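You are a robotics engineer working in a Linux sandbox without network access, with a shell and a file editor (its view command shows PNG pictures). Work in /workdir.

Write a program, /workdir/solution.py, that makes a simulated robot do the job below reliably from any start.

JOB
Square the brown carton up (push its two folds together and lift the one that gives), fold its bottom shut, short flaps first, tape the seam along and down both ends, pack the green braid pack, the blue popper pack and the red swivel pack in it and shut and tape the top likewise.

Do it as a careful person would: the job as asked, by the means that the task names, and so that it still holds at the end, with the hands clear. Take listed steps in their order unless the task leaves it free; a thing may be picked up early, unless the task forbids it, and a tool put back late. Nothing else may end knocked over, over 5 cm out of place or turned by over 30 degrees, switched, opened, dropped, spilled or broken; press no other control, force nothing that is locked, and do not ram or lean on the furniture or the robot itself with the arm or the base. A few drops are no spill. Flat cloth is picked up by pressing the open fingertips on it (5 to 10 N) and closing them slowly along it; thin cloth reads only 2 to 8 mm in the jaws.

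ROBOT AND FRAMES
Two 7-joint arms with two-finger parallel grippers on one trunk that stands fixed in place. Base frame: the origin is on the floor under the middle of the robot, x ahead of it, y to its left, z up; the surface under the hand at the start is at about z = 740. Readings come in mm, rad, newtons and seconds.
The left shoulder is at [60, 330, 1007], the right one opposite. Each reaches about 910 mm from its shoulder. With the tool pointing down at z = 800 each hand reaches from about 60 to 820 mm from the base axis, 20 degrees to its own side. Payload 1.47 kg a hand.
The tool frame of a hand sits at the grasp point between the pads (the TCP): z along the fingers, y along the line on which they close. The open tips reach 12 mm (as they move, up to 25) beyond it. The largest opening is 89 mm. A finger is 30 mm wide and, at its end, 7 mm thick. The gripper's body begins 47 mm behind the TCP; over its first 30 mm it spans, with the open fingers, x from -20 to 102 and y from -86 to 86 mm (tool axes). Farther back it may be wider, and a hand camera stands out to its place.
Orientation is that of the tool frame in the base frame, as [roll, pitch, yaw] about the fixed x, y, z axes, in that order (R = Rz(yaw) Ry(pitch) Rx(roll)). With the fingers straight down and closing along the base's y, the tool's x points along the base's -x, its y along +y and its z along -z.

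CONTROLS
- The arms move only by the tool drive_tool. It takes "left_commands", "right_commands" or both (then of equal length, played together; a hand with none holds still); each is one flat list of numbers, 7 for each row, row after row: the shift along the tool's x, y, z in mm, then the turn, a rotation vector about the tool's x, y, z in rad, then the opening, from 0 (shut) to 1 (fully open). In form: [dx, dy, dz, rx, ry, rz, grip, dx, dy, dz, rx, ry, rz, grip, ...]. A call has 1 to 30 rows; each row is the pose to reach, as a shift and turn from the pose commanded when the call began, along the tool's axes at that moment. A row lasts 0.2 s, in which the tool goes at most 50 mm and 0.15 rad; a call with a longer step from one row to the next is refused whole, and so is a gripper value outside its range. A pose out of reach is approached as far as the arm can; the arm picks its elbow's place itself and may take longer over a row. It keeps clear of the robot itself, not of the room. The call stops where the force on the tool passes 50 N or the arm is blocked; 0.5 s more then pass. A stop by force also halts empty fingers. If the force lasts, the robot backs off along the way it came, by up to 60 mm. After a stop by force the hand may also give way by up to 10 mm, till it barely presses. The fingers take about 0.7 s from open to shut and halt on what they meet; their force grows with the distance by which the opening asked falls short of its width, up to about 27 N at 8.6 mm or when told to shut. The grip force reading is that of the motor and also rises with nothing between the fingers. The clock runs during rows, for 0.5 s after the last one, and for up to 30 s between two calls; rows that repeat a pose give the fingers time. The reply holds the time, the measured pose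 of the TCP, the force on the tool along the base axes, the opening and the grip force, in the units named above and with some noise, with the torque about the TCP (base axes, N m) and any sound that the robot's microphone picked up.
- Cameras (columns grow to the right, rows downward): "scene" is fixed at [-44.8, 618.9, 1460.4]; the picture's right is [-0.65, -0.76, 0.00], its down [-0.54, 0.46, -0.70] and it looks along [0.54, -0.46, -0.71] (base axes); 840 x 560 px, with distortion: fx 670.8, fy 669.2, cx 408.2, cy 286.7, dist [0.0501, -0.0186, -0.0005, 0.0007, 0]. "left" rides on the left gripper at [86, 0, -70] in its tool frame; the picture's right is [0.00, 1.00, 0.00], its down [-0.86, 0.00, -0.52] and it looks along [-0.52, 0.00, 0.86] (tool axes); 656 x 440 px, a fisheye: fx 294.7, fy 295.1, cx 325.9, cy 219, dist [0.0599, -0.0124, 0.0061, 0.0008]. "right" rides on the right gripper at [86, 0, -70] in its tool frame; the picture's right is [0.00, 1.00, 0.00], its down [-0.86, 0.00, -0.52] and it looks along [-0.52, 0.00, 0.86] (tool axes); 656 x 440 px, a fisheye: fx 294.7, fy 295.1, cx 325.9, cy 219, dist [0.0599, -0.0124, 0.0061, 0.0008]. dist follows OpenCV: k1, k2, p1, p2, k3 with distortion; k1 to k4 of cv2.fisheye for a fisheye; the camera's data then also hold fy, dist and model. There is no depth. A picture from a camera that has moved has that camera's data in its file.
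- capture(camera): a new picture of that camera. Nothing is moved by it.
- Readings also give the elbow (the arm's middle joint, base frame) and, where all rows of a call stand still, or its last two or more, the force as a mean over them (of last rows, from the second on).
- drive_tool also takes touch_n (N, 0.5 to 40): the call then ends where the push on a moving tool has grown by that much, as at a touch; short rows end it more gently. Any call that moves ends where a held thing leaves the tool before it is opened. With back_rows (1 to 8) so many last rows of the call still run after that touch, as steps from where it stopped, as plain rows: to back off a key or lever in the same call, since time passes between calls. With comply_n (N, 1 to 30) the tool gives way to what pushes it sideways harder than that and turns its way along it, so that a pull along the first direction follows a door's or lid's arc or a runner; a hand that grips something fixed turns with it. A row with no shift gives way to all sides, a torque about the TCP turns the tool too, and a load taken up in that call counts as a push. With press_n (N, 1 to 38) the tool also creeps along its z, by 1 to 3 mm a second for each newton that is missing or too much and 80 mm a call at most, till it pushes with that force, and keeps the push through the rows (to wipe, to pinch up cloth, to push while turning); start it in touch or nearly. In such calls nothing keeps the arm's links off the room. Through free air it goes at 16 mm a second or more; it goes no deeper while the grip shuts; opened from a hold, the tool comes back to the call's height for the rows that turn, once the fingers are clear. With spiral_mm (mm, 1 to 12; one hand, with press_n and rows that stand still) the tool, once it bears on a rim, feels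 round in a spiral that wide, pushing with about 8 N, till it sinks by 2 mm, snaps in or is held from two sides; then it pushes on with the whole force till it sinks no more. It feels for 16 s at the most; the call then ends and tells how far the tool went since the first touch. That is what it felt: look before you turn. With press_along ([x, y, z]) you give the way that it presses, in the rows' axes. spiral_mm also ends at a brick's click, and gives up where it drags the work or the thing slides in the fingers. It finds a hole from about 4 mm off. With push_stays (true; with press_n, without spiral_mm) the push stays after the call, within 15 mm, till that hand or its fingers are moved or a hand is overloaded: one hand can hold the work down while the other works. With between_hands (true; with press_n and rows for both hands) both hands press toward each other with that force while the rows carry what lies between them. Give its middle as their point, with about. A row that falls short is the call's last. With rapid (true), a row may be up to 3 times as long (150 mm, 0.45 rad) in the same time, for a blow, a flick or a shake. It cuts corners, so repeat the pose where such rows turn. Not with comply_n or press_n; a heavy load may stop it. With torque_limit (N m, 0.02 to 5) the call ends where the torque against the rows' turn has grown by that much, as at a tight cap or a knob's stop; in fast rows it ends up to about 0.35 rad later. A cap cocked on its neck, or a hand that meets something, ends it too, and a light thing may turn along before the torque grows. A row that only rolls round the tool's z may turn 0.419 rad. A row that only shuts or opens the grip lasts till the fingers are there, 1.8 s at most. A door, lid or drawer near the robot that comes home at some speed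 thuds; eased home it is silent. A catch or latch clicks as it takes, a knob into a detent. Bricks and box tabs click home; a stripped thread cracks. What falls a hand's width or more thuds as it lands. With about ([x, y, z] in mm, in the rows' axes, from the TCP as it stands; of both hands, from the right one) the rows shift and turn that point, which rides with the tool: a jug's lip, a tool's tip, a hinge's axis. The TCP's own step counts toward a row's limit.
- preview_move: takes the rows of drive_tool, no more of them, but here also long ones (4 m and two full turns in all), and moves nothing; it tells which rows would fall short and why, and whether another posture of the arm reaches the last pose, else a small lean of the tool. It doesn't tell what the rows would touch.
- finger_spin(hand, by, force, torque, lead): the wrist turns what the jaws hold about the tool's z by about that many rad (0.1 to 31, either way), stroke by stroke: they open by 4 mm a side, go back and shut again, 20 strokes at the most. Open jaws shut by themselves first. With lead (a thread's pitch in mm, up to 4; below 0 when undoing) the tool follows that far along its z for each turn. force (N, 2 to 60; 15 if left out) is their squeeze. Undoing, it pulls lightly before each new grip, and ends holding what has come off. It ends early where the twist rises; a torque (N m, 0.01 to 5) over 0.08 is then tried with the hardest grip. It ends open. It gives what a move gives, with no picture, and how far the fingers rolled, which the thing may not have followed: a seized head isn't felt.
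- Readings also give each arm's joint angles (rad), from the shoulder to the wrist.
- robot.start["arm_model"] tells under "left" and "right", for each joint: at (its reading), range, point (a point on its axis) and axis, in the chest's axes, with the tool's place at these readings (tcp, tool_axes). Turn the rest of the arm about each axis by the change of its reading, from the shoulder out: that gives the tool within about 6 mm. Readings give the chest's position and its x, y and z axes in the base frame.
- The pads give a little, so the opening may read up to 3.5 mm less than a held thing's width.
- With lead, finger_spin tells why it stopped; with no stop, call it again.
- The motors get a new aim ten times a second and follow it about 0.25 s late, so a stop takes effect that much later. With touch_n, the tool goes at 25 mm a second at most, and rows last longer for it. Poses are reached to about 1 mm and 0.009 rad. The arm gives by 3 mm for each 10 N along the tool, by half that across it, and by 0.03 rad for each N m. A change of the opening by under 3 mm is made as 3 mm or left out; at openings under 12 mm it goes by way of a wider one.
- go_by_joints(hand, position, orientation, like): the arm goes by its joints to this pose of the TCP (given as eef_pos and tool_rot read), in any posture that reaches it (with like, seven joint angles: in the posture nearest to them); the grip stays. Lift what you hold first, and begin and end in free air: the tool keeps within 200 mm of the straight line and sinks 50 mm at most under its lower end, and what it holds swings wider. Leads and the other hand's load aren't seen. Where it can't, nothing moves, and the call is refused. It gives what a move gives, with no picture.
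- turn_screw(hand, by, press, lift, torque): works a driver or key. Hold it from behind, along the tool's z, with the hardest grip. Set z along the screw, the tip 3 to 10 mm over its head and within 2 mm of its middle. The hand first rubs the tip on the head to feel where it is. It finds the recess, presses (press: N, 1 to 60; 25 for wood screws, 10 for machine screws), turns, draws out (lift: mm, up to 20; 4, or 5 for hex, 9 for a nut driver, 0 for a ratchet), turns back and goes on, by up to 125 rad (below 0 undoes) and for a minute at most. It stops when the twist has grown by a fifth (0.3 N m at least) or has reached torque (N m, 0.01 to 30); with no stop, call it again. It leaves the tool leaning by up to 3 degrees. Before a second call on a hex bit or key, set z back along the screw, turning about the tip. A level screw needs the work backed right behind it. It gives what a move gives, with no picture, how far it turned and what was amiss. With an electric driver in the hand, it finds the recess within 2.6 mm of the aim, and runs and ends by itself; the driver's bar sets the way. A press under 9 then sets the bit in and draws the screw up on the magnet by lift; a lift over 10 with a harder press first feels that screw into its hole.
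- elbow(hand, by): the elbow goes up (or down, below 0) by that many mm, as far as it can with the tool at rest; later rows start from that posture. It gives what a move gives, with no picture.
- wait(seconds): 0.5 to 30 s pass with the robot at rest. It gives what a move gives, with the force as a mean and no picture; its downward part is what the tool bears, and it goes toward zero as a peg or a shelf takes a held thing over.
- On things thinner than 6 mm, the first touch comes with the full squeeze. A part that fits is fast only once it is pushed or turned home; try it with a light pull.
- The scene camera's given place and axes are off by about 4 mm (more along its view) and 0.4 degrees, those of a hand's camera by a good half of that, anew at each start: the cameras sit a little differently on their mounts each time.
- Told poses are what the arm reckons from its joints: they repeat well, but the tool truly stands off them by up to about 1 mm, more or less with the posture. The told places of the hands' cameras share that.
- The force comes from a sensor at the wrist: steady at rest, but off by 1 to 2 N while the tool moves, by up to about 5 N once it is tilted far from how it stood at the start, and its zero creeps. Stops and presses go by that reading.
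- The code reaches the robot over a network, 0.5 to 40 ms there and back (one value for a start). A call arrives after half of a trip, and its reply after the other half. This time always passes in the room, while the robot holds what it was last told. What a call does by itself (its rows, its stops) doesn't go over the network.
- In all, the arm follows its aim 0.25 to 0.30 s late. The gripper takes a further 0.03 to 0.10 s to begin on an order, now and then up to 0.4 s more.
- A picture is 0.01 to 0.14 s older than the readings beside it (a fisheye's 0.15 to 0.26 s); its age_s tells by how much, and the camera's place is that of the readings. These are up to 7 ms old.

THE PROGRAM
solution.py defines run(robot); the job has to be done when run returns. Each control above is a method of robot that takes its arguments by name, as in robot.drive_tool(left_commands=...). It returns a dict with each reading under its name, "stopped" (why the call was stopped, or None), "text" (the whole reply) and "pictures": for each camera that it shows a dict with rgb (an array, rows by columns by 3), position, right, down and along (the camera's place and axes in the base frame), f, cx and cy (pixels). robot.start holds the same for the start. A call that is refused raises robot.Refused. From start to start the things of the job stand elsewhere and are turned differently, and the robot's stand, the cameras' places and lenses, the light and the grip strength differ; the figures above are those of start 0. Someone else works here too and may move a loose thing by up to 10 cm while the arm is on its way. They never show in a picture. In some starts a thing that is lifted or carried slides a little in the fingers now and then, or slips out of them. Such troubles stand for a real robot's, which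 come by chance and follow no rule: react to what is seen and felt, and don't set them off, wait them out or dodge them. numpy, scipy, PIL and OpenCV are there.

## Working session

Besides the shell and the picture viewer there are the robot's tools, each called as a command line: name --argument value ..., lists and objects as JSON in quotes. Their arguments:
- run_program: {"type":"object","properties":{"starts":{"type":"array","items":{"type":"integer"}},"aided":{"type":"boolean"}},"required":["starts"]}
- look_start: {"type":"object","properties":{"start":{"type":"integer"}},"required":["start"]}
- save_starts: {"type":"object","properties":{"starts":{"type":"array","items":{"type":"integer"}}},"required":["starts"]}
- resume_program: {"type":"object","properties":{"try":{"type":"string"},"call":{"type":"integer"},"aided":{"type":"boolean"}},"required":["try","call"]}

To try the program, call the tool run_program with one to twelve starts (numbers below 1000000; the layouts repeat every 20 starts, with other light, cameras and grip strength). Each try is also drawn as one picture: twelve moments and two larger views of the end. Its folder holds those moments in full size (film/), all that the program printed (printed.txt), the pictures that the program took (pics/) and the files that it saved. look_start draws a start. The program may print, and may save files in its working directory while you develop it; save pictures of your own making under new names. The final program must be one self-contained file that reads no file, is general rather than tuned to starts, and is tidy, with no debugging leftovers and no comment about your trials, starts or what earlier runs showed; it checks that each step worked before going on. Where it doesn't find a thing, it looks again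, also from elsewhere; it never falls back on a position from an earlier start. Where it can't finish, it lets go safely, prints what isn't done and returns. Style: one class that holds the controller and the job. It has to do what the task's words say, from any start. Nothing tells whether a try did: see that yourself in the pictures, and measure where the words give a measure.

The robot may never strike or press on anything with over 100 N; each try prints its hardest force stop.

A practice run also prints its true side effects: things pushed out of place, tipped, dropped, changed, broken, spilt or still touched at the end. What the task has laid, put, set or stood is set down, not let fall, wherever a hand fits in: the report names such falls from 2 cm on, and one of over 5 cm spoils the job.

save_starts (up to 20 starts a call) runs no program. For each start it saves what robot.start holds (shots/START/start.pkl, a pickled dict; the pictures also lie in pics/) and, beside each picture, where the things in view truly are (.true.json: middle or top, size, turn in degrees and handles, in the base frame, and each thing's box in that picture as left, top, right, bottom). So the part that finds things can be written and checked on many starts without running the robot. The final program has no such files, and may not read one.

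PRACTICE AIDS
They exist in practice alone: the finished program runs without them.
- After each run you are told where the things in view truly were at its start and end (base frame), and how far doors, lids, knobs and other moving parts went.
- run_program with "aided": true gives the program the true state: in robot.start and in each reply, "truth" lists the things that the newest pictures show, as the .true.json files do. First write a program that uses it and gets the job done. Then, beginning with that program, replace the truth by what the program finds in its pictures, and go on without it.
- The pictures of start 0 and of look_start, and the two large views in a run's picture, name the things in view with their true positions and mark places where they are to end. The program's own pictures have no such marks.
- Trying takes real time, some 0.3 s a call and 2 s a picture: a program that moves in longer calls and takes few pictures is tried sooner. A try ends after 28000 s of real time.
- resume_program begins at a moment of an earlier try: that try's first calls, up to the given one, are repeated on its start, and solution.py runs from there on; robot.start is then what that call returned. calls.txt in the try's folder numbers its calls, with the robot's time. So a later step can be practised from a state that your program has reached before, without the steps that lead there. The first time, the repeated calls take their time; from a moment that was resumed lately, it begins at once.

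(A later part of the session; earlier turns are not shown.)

View /workdir/tmp/a.png

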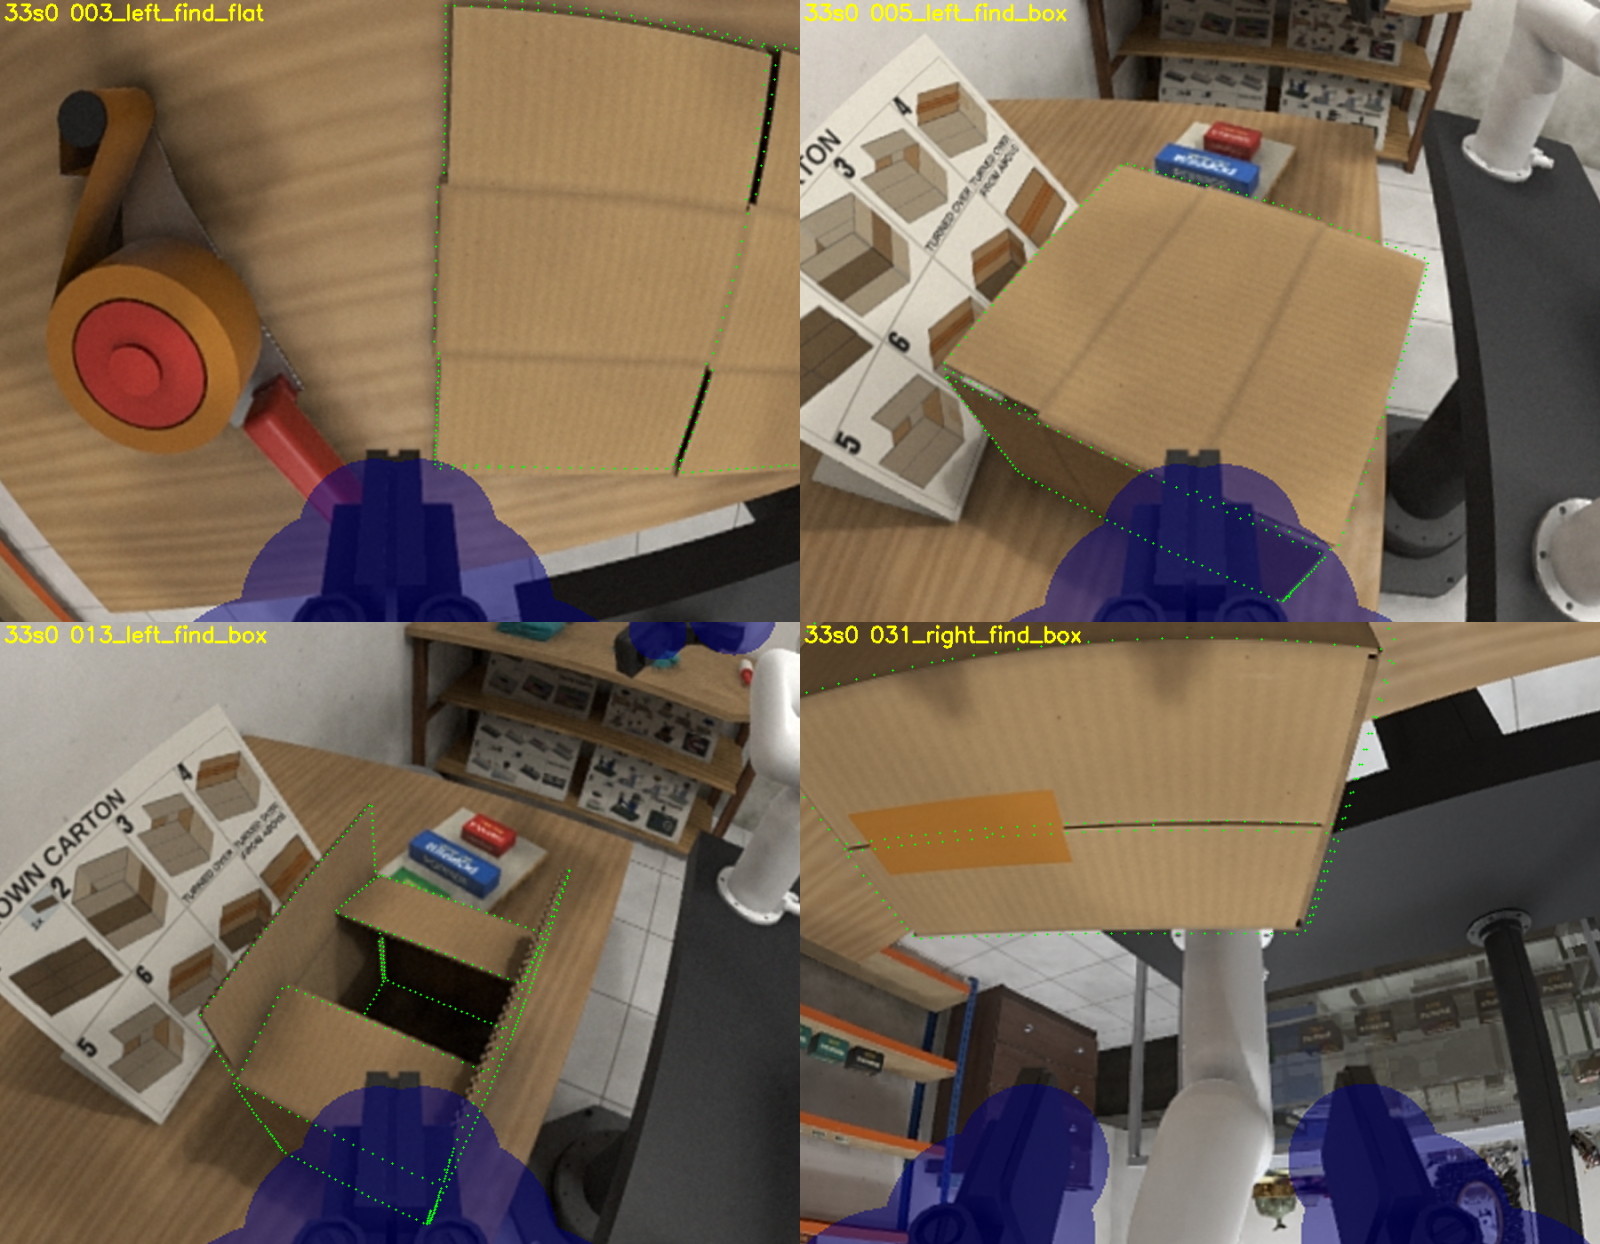

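```bash
cd /workdir/src; wc -l *.py; cat a_head.py
```

```text
  179 a_head.py
  192 b_motion.py
   80 c_arms.py
  124 d_vision.py
  254 e_job.py
  164 f_tape.py
   16 g_run.py
   16 mk.py
  155 z_dev.py
 1180 total
"""Squares a flat carton, shuts and tapes its bottom, packs three packs in it, shuts and tapes its top.

Lengths are in mm and angles in degrees; poses are 4 x 4 matrices in the base frame.
"""
import itertools
import re
import time

import cv2
import numpy as np
from scipy.optimize import least_squares
from scipy.spatial.transform import Rotation

X, Y, Z = np.eye(3)
HANDS = ('left', 'right')
SIDE = {'left': 1, 'right': -1}
OTHER = {'left': 'right', 'right': 'left'}
TABLE = 740.
KNEE = 3.
inv = np.linalg.inv
norm = np.linalg.norm


def sin(angle):
    return np.sin(np.radians(angle))


def cos(angle):
    return np.cos(np.radians(angle))


def unit(v):
    return np.asarray(v, float) / norm(v)


def wrap(angle, period=360):
    return (angle + period / 2) % period - period / 2


def rot(axis, angle):
    return Rotation.from_rotvec(unit(axis) * np.radians(angle)).as_matrix()


def aim(z, x):
    """The orientation with this z axis and its x axis nearest to x."""
    z = unit(z)
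    x = unit(x - z * np.dot(x, z))
    return np.column_stack([x, np.cross(z, x), z])


def pose(p, R=np.eye(3)):
    T = np.eye(4)
    T[:3, :3], T[:3, 3] = R, p
    return T


def flat_pose(x, y, yaw, z=TABLE):
    return pose([x, y, z], rot(Z, yaw))


def heading(T):
    return np.degrees(np.arctan2(T[1, 0], T[0, 0]))


def shift(v, T):
    return pose(v) @ T


def place(T, points):
    return np.asarray(points, float) @ T[:3, :3].T + T[:3, 3]


def touching(point, R, spot=(0, 0, 25)):
    """The pose that puts a spot of the tool (the tip of the shut fingers) on a point."""
    return pose(point - R @ spot, R)


def viewing(camera, target, up):
    """The pose in which the hand's camera looks from one point at another."""
    R = aim(np.subtract(target, camera), up) @ aim([-.516, 0, .857], X).T
    return touching(camera, R, (86, 0, -70))


def blend(A, B, t):
    turn = Rotation.from_matrix(A[:3, :3].T @ B[:3, :3]).as_rotvec()
    return pose(A[:3, 3] + t * (B[:3, 3] - A[:3, 3]), A[:3, :3] @ Rotation.from_rotvec(t * turn).as_matrix())


def steps_between(A, B, step, turn):
    angle = np.degrees(Rotation.from_matrix(A[:3, :3].T @ B[:3, :3]).magnitude())
    return max(1, int(np.ceil(max(norm(B[:3, 3] - A[:3, 3]) / step, angle / turn) - 1e-6)))


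def refine(way, step, turn):
    """The same way through poses that lie at most a step and a turn apart."""
    poses = [way[0]]
    for A, B in zip(way, way[1:]):
        n = steps_between(A, B, step, turn)
        poses += [blend(A, B, k / n) for k in range(1, n + 1)]
    return poses


def carried(T, balls):
    return np.hstack([place(T, balls[:, :3]), balls[:, 3:]])


UPRIGHT = aim(-Z, X)        # fingers down, camera toward x
NOTHING = np.zeros((0, 4))

# Balls (x, y, z, radius) that fill the gripper, in the tool frame.
GRIPPER_BALLS = np.array([[0, 0, -247, 50], [0, 0, -185, 42], [0, 0, -120, 48], [0, 28, -70, 32], [0, -28, -70, 32],
                          [90, 0, -82, 20], [-42, 0, -99, 22], [0, 0, -15, 20]], float)

# The mast between the arms, with its head.
MAST_BALLS = np.array([[-100, 0, z, 35] for z in range(800, 1500, 70)] + [[-80, 0, 1540, 60], [-10, 0, 1530, 60]], float)

# The flat carton: its frame lies under the middle of its lower long wall, y along the walls.
LEFT_FOLD, RIGHT_FOLD, FLAT_DEPTH = 120., -289., 135.5
# The squared carton, from its middle: x across the seam, y along it, z toward the top.
HALF_WIDTH, HALF_LENGTH, HALF_HEIGHT = 88.3, 123.3, 52.3
SHORT_HINGE, SHORT_FLAP = np.array([0, 120., 46.5]), 85.
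LONG_HINGE, LONG_FLAP = np.array([86., 0, 50.5]), 86.
MIDDLE_HEIGHT = {0: 52.3, 90: 88., 180: 136., 270: 88.}     # over the table, by its roll about the seam's axis
TAPING_YAW = -30.

# The tape gun as it lies: x from the handle to the head, z up from its middle plane.
GUN_HEIGHT, HANDLE_WIDTH = 29., 24.
ROLLER, ROLLER_RADIUS = np.array([142., -50, 0]), 12.5
GUN_GRASP = pose([-52, -17, 3], aim([sin(42), 0, -cos(42)], X))
GUN_BALLS = np.array([[142, -50, 0, 26], [100, -30, 0, 30], [36, 11, 0, 58], [-50, -17, 0, 20], [-95, -17, 0, 20],
                      [-138, -17, 0, 20]], float)

BOARD, BOARD_SIZE = TABLE + 14, (170, 280, 14)
PACKS = {'green': (85, 52, 30), 'blue': (135, 42, 32), 'red': (72, 48, 26)}
# Each pack's berth: the hand's turn and place in the carton, and how far the pack's middle lies ahead of the fingers.
BERTHS = {'green': (90, 0, -54, -20), 'blue': (0, -24, 13, 22), 'red': (-90, 0, 57, -24)}


# A shape is a list of edges (two ends each) and a list of the rectangles (a corner and two sides) that may hide them.

def block(size, at=(0, 0, 0)):
    """A block that stands on a point."""
    sides, corner = np.diag(size), np.subtract(at, [size[0] / 2, size[1] / 2, 0])
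    edges, faces = [], []
    for k in range(3):
        a, b, c = np.roll(sides, k, 0)
        edges += [[corner + i * b + j * c, corner + a + i * b + j * c] for i in (0, 1) for j in (0, 1)]
        faces += [[corner + i * a, b, c] for i in (0, 1)]
    return edges, faces


def circle(x, y, z, radius, count=24):
    points = [[x + radius * cos(a), y + radius * sin(a), z] for a in np.linspace(0, 360, count + 1)]
    return list(zip(points, points[1:]))


def gun_shape():
    edges, faces = block((118, 24, 30), (-94, -17, -15))
    return edges + circle(36, 11, 24, 55) + circle(36, 11, 24, 38) + circle(142, -50, 25, 12, 6), faces + [[[-5, -30, 24], 82 * X, 82 * Y]]


def carton_shape(roll, wall, flaps):
    """The carton over the point of the table under its middle, by the angles of its walls and flaps."""
    across, along = 3.5 + 85 * sin(wall), np.array([0, 121.5 + 2 * sin(wall), 0])
    front = np.array([across, 85 * cos(wall), 0])
    walls = ((-front - along, front - along), (front + along, along - front), (along - front, -front - along), (front - along, front + along))
    edges, faces = [], []
    for k, (a, b) in enumerate(walls):
        run, height = unit(b - a), (SHORT_HINGE if k < 2 else LONG_HINGE)[2] * Z
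        edges.append([a - 47 * Z, a + 47 * Z])
        faces.append([a - height, b - a, 2 * height])
        for end, angles in flaps.items():
            hinge = end * (height + 2 * sin(angles[k]) * Z)
            c, d = a + hinge + 3 * run, b + hinge - 3 * run
            flap = 85.5 * (end * Z * cos(angles[k]) + np.cross(Z, run) * sin(angles[k]))
            edges += [[c, c + flap], [d, d + flap], [c + flap, d + flap]] + [[c, d]] * int(angles[k] > 25)
            faces.append([c, d - c, flap])
    R, middle = rot(Y, roll), (across if roll % 180 else MIDDLE_HEIGHT[roll]) * Z
    return np.array(edges) @ R.T + middle, np.array(faces) @ R.T + [middle, 0 * Z, 0 * Z]
```

```bash
cd /workdir/src; cat b_motion.py c_arms.py
```

```text
class CartonPacker:
    """The controller of both arms and the job. A step that fails raises RuntimeError."""

    def __init__(self, robot):
        self.robot = robot
        self.state = dict(robot.start)
        self.arm_model = robot.start['arm_model']
        self.chest = np.array(robot.start['chest position'], float)
        self.aimed = {hand: self.at(hand) for hand in HANDS}
        self.grip = {hand: 1. for hand in HANDS}
        self.load = {hand: None for hand in HANDS}      # balls that fill what a hand holds
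        self.heard = ''
        self.table_edge = self.spot = None
        self.back = 700.                                # the table is free up to this x
        self.flat = self.box = None                     # poses on the table
        self.roll, self.shear = 90, 0.
        self.flaps = {end: np.zeros(4) for end in (-1, 1)}      # bottom and top: two short flaps, two long ones
        self.gun = self.gun_home = self.gun_grasp = None
        self.packs = {}

    # ------------------------------------------------------------------ readings and moves

    def call(self, control, **arguments):
        reply = getattr(self.robot, control)(**arguments)
        self.state.update(reply)
        self.heard += ' '.join(re.findall('heard:.*', reply['text']))
        return reply

    def at(self, hand):
        return pose(self.state[hand + '_eef_pos'], Rotation.from_euler('xyz', self.state[hand + '_tool_rot']).as_matrix())

    def joints(self, hand):
        return np.array(self.state[hand + '_joint angles'], float)

    def force(self, hand):
        return np.array(self.state[hand + '_ft_force'], float)

    def row(self, hand, T):
        T = inv(self.aimed[hand]) @ T
        return [*T[:3, 3].tolist(), *Rotation.from_matrix(T[:3, :3]).as_rotvec().tolist(), float(self.grip[hand])]

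    def drive(self, ways, step=40, turn=8, rest=0, loose=False, **options):
        """Moves hands together, each through its poses; a loose move may fall short. Gives True if a touch ended it."""
        hands, rows = list(ways), []
        ways = [[self.aimed[hand], *np.reshape(ways[hand], (-1, 4, 4))] for hand in hands]
        for legs in zip(*[zip(way, way[1:]) for way in ways]):
            n = max(steps_between(A, B, step, turn) for A, B in legs)
            rows += [[blend(A, B, k / n) for A, B in legs] for k in range(1, n + 1)]
        rows += rows[-1:] * rest
        while rows:
            commands = {hand + '_commands': [v for row in rows[:30] for v in self.row(hand, row[i])] for i, hand in enumerate(hands)}
            reply = self.call('drive_tool', **commands, **options)
            stop = reply['stopped'] or ('out of reach' if 'out of reach' in reply['text'] else '')
            if not stop:
                self.aimed.update(zip(hands, rows[:30][-1]))
                rows = rows[30:]
                continue
            self.aimed.update({hand: self.at(hand) for hand in hands})
            if 'as much as was asked' in reply['text']:
                return True
            if loose and stop == 'out of reach':
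                break
            if 'left the tool' not in stop or any(self.load[hand] is not None for hand in hands):
                raise RuntimeError('a move was stopped: ' + stop)
            nearest = np.argmin([norm(row[0][:3, 3] - self.aimed[hands[0]][:3, 3]) for row in rows[:30]])
            rows = rows[min(nearest + 1, len(rows) - 1):]
            return self.drive({hand: [row[i] for row in rows] for i, hand in enumerate(hands)}, step, turn, 0, loose, **options)
        return False

    def nudge(self, hand, by, **options):
        return self.drive({hand: shift(by, self.aimed[hand])}, **options)

    def set_grip(self, **openings):
        self.grip.update(openings)
        self.drive({hand: self.aimed[hand] for hand in openings}, rest=1)

    def pushing(self, hand, direction, zero):
        return (zero - self.force(hand)) @ direction

    def push(self, hand, direction, force, reach, zero=None, give=.6):
        """Goes on along a direction until the hand pushes with a force. Gives False if it meets nothing."""
        zero = self.force(hand) if zero is None else zero
        end = shift(reach * direction, self.aimed[hand])
        if self.pushing(hand, direction, zero) < 2:
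            self.drive({hand: end}, step=2.5, touch_n=2.5)
        for _ in range(12):
            missing = force - self.pushing(hand, direction, zero)
            if abs(missing) < .8 + force / 20:
                return True
            if (self.at(hand) - end)[:3, 3] @ direction > -.5 and missing > 0:
                return False
            self.nudge(hand, np.clip(give * missing, -6, 6) * direction, step=3, rest=1)
        return False

    def travel(self, hand, way, obstacles=NOTHING):
        """Brings a hand through free air to the start of a way, in a posture that suits the whole way."""
        load, other = self.load[hand], OTHER[hand]
        around = self.balls(other, self.joints(other)[None], self.load[other])[0]
        others = np.vstack([around, obstacles])
        here, self.aimed[hand] = self.joints(hand)[None], self.at(hand)
        cost, passed = self.follow(hand, here, [self.aimed[hand], way[0]], around, load)
        direct = max(cost[0] + self.hazard(hand, passed[0], around).max(), self.follow(hand, passed[:, -1], way, others, load)[0][0])
        if not self.in_reach(hand, way):
            direct = np.inf
        if direct > .9:
            costs, passed = self.postures(hand, way, others, load)
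            targets = passed[:, 0]
            for _ in range(8):
                here = self.joints(hand)[None]
                total = costs + np.max([self.hazard(hand, here + t * (targets - here), around) for t in np.linspace(.05, .95, 16)], 0)
                best = np.argmin(total + .05 * np.abs(targets - here).sum(1))
                if total[best] > direct - .3:
                    break
                if total[best] > 30:
                    raise RuntimeError(f'the {hand} arm finds no way')
                if self.swing(hand, targets[best]) and self.in_reach(hand, way):
                    break
                costs, direct = costs + 5 * (np.abs(targets - targets[best]).max(1) < .3), np.inf
        self.drive({hand: way[0]})

    def in_reach(self, hand, way):
        rows = [v for T in way for v in self.row(hand, T)]
        return 'fall short' not in self.robot.preview_move(**{hand + '_commands': rows})['text']

    def swing(self, hand, posture):
        """Goes to a posture along the straight line of the joints. Gives False if the robot refuses."""
        here = self.joints(hand)
        for t in np.linspace(0, 1, int(np.abs(posture - here).max()) + 2)[1:]:
            like = here + t * (posture - here)
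            (p,), (R,) = self.forward(hand, like[None])[:2]
            try:
                reply = self.call('go_by_joints', hand=hand, position=p.tolist(), like=like.tolist(),
                                  orientation=Rotation.from_matrix(R).as_euler('xyz').tolist())
            except self.robot.Refused:
                return False
            self.aimed[hand] = self.at(hand)
            if reply['stopped']:
                raise RuntimeError('a move was stopped: ' + reply['stopped'])
        return True

    def hazard(self, hand, Q, around):
        """How near postures in free air come to the other arm, the table, the things on it and the leaflet behind them."""
        balls, things = self.balls(hand, Q, self.load[hand]), [around]
        if self.box is not None:
            top = self.carton_top() - TABLE
            things.append(carried(self.box, np.array(list(itertools.product((-50, 50), (-85, 0, 85), (top - 45, top - 110), (55,))))))
        x, z, radius = balls[..., 0], balls[..., 2], balls[..., 3]
        leaflet = np.minimum(x + radius - self.back - .3 * (z - TABLE), 1040 - z + radius)
        low = np.maximum(TABLE + 90 - z + radius, leaflet).max(1)
        far = np.maximum(np.abs(balls[..., 1]) - 750, np.maximum(-x - 100, z - 1550)).max(1)
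        return 3 * self.crowding(balls, np.vstack(things), 15) + np.maximum(np.maximum(low, far), 0) / 10

    def approach(self, plan, look, obstacles=NOTHING):
        """Brings the hands to the start of their planned ways and looks again, until the thing has stayed where it was."""
        for _ in range(4):
            for hand, way in plan().items():
                self.travel(hand, way, obstacles)
            if look() < 12:
                return plan()
        raise RuntimeError('a thing is not where it was seen')

    def grasp(self, hand, plan, look, width):
        """Follows a thing down to the second pose of the planned way and shuts the fingers on it. Gives the way."""
        for _ in range(4):
            way = self.approach(plan, look)[hand]
            self.drive({hand: shift(35 * Z, way[1])})
            if look() < 12:
                break
            self.drive({hand: way[0]})
        else:
            raise RuntimeError('a thing is not where it was seen')
        way = plan()[hand]
        self.drive({hand: shift(30 * Z, way[1])})
        if self.drive({hand: way[1]}, step=5, touch_n=7):
            raise RuntimeError('the fingers did not get round the thing')
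        self.set_grip(**{hand: 0 if hand == 'left' else (width - 6) / 89})
        if abs(self.state[hand + '_opening'] - width + 1.5) > 3:
            raise RuntimeError('the thing is not in the fingers')
        return way

    def back_off(self):
        """Lifts the hands clear after a failure, with what they hold."""
        for hand in HANDS:
            self.aimed[hand] = self.at(hand)
            if self.load[hand] is None and self.state[hand + '_opening'] > 89 * self.grip[hand] + 3:
                self.set_grip(**{hand: min(1, (self.state[hand + '_opening'] + 8) / 89)})
        away = {hand: -self.aimed[hand][:3, 2] for hand in HANDS}
        for lift in (12, 200):
            ways = {hand: shift(np.clip(1060 - self.aimed[hand][2, 3], 0, lift) * (Z + (lift < 20) * away[hand]), self.aimed[hand]) for hand in HANDS}
            self.drive(ways, step=lift / 12 + 3, loose=True)

    # ------------------------------------------------------------------ arm postures

    def forward(self, hand, Q):
        """For rows of joint angles: the tool's place and axes, and each joint's point and axis."""
        model, n = self.arm_model[hand], len(Q)
        R, t = np.tile(np.eye(3), (n, 1, 1)), np.tile(self.chest, (n, 1))
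        points, axes = np.zeros((2, n, 7, 3))
        for j in range(7):
            axis, point = unit(model['axis'][j]), np.array(model['point'][j])
            points[:, j], axes[:, j] = R @ point + t, R @ axis
            K, angle = np.cross(np.eye(3), axis), (Q[:, j] - model['at'][j])[:, None, None]
            R = R @ (np.eye(3) + np.sin(angle) * K + (1 - np.cos(angle)) * (K @ K))
            t = points[:, j] - R @ point
        return R @ np.array(model['tcp']) + t, R @ np.array(model['tool_axes']).T, points, axes

    def solve(self, hand, T, Q, rounds):
        """Moves rows of joint angles toward a pose by least steps, as the arm does; also gives what is left."""
        low, high = np.array(self.arm_model[hand]['range']).T
        for k in range(rounds + 1):
            p, R, points, axes = self.forward(hand, Q)
            error = np.hstack([(T[:3, 3] - p) / 300, Rotation.from_matrix(T[:3, :3] @ R.transpose(0, 2, 1)).as_rotvec()])
            if k == rounds:
                return Q, np.abs(error).max(1)
            J = np.concatenate([np.cross(axes, p[:, None] - points) / 300, axes], 2)
            step = (J @ np.linalg.solve(J.transpose(0, 2, 1) @ J + .001 * np.eye(6), error[..., None]))[..., 0]
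            Q = np.clip(Q + step * np.minimum(1, .4 / (np.abs(step).max(1, keepdims=True) + 1e-9)), low, high)

    def balls(self, hand, Q, load=None):
        """Balls that fill the arm from the upper arm to the fingers, and its load, for rows of joint angles."""
        p, R, points, axes = self.forward(hand, Q)
        shoulder, upper, elbow, wrist = (points[:, j] for j in (1, 2, 3, 4))
        along = axes[:, 4] * np.sign(np.sum(axes[:, 4] * (wrist - elbow), 1, keepdims=True))
        centres = [shoulder + t * (upper - shoulder) for t in (.35, .7)] + [elbow]
        centres += [wrist - back * along for back in (280, 200, 130, 65, 0)]
        held = GRIPPER_BALLS if load is None else np.vstack([GRIPPER_BALLS, load])
        centres = np.concatenate([np.stack(centres, 1), p[:, None] + held[:, :3] @ R.transpose(0, 2, 1)], 1)
        radii = np.concatenate([[62, 62, 68, 56, 52, 52, 55, 55], held[:, 3]])
        return np.concatenate([centres, np.broadcast_to(radii[:, None], (len(Q), len(radii), 1))], 2)

    def strain(self, hand, Q, others, load=None):
        """How bad postures are: near a joint's end, the room, the arm's own base or other balls."""
        low, high = np.array(self.arm_model[hand]['range']).T
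        balls = self.balls(hand, Q, load)
        centres, radii = balls[..., :3], balls[..., 3]
        cost = 10 * np.maximum(.3 - np.minimum(Q - low, high - Q).min(1), 0)
        cost += 3 * np.maximum(.75 - Q[:, 3], 0) + 2 * np.maximum(Q[:, 3] - 2.7, 0)
        cost += np.maximum(1200 - centres[:, 2, 2], 0) / 300
        cost += np.maximum(TABLE + 150 - (centres[:, :8, 2] - radii[:, :8]).min(1), 0) / 40
        cost += self.crowding(balls, MAST_BALLS, 50) + np.maximum(-Q[:, 5] - .5, 0) / 2
        column = np.array([[*self.chest[:1] + 60, 330 * SIDE[hand], z, 70] for z in (820, 910, 1000)])
        cost += self.crowding(balls[:, 6:], column, 30)
        if len(others):
            cost += self.crowding(balls[:, :10], others, 70) + self.crowding(balls[:, 10:], others, 12)
        return cost

    @staticmethod
    def crowding(balls, others, margin):
        gaps = norm(balls[:, :, None, :3] - others[:, :3], axis=3) - balls[:, :, None, 3] - others[:, 3]
        return np.maximum(margin - gaps.min((1, 2)), 0) / 30

    def follow(self, hand, Q, way, others, load=None):
        """Follows a way from several postures: the worst strain of each, and the postures passed."""
        worst, passed = np.zeros(len(Q)), []
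        for T in refine(way, 45, 10):
            before, (Q, error) = Q, self.solve(hand, T, Q, 3)
            cost = self.strain(hand, Q, others, load) + 200 * np.maximum(error - .004, 0)
            worst = np.maximum(worst, cost + 10 * np.maximum(np.abs(Q - before).max(1) - .4, 0))
            passed.append(Q)
        return worst, np.stack(passed, 1)

    def postures(self, hand, way, others, load=None):
        """Postures at the start of a way: their worst strain along it and the postures they pass, best first."""
        seeds = np.random.default_rng(0).uniform([-2, -1.2, -2, .8, -2.6, -1.2, -2.6], [2, 1.2, 2, 2.6, 2.6, 2.4, 2.6], (150, 7))
        seeds[:40] = self.joints(hand) + (seeds[:40] - seeds.mean(0)) / 2
        Q, error = self.solve(hand, way[0], seeds, 25)
        Q = Q[error < max(.003, error.min() + 1e-6)]
        cost, passed = self.follow(hand, Q, way, others, load)
        order = np.argsort(cost)
        return cost[order], passed[order]
```

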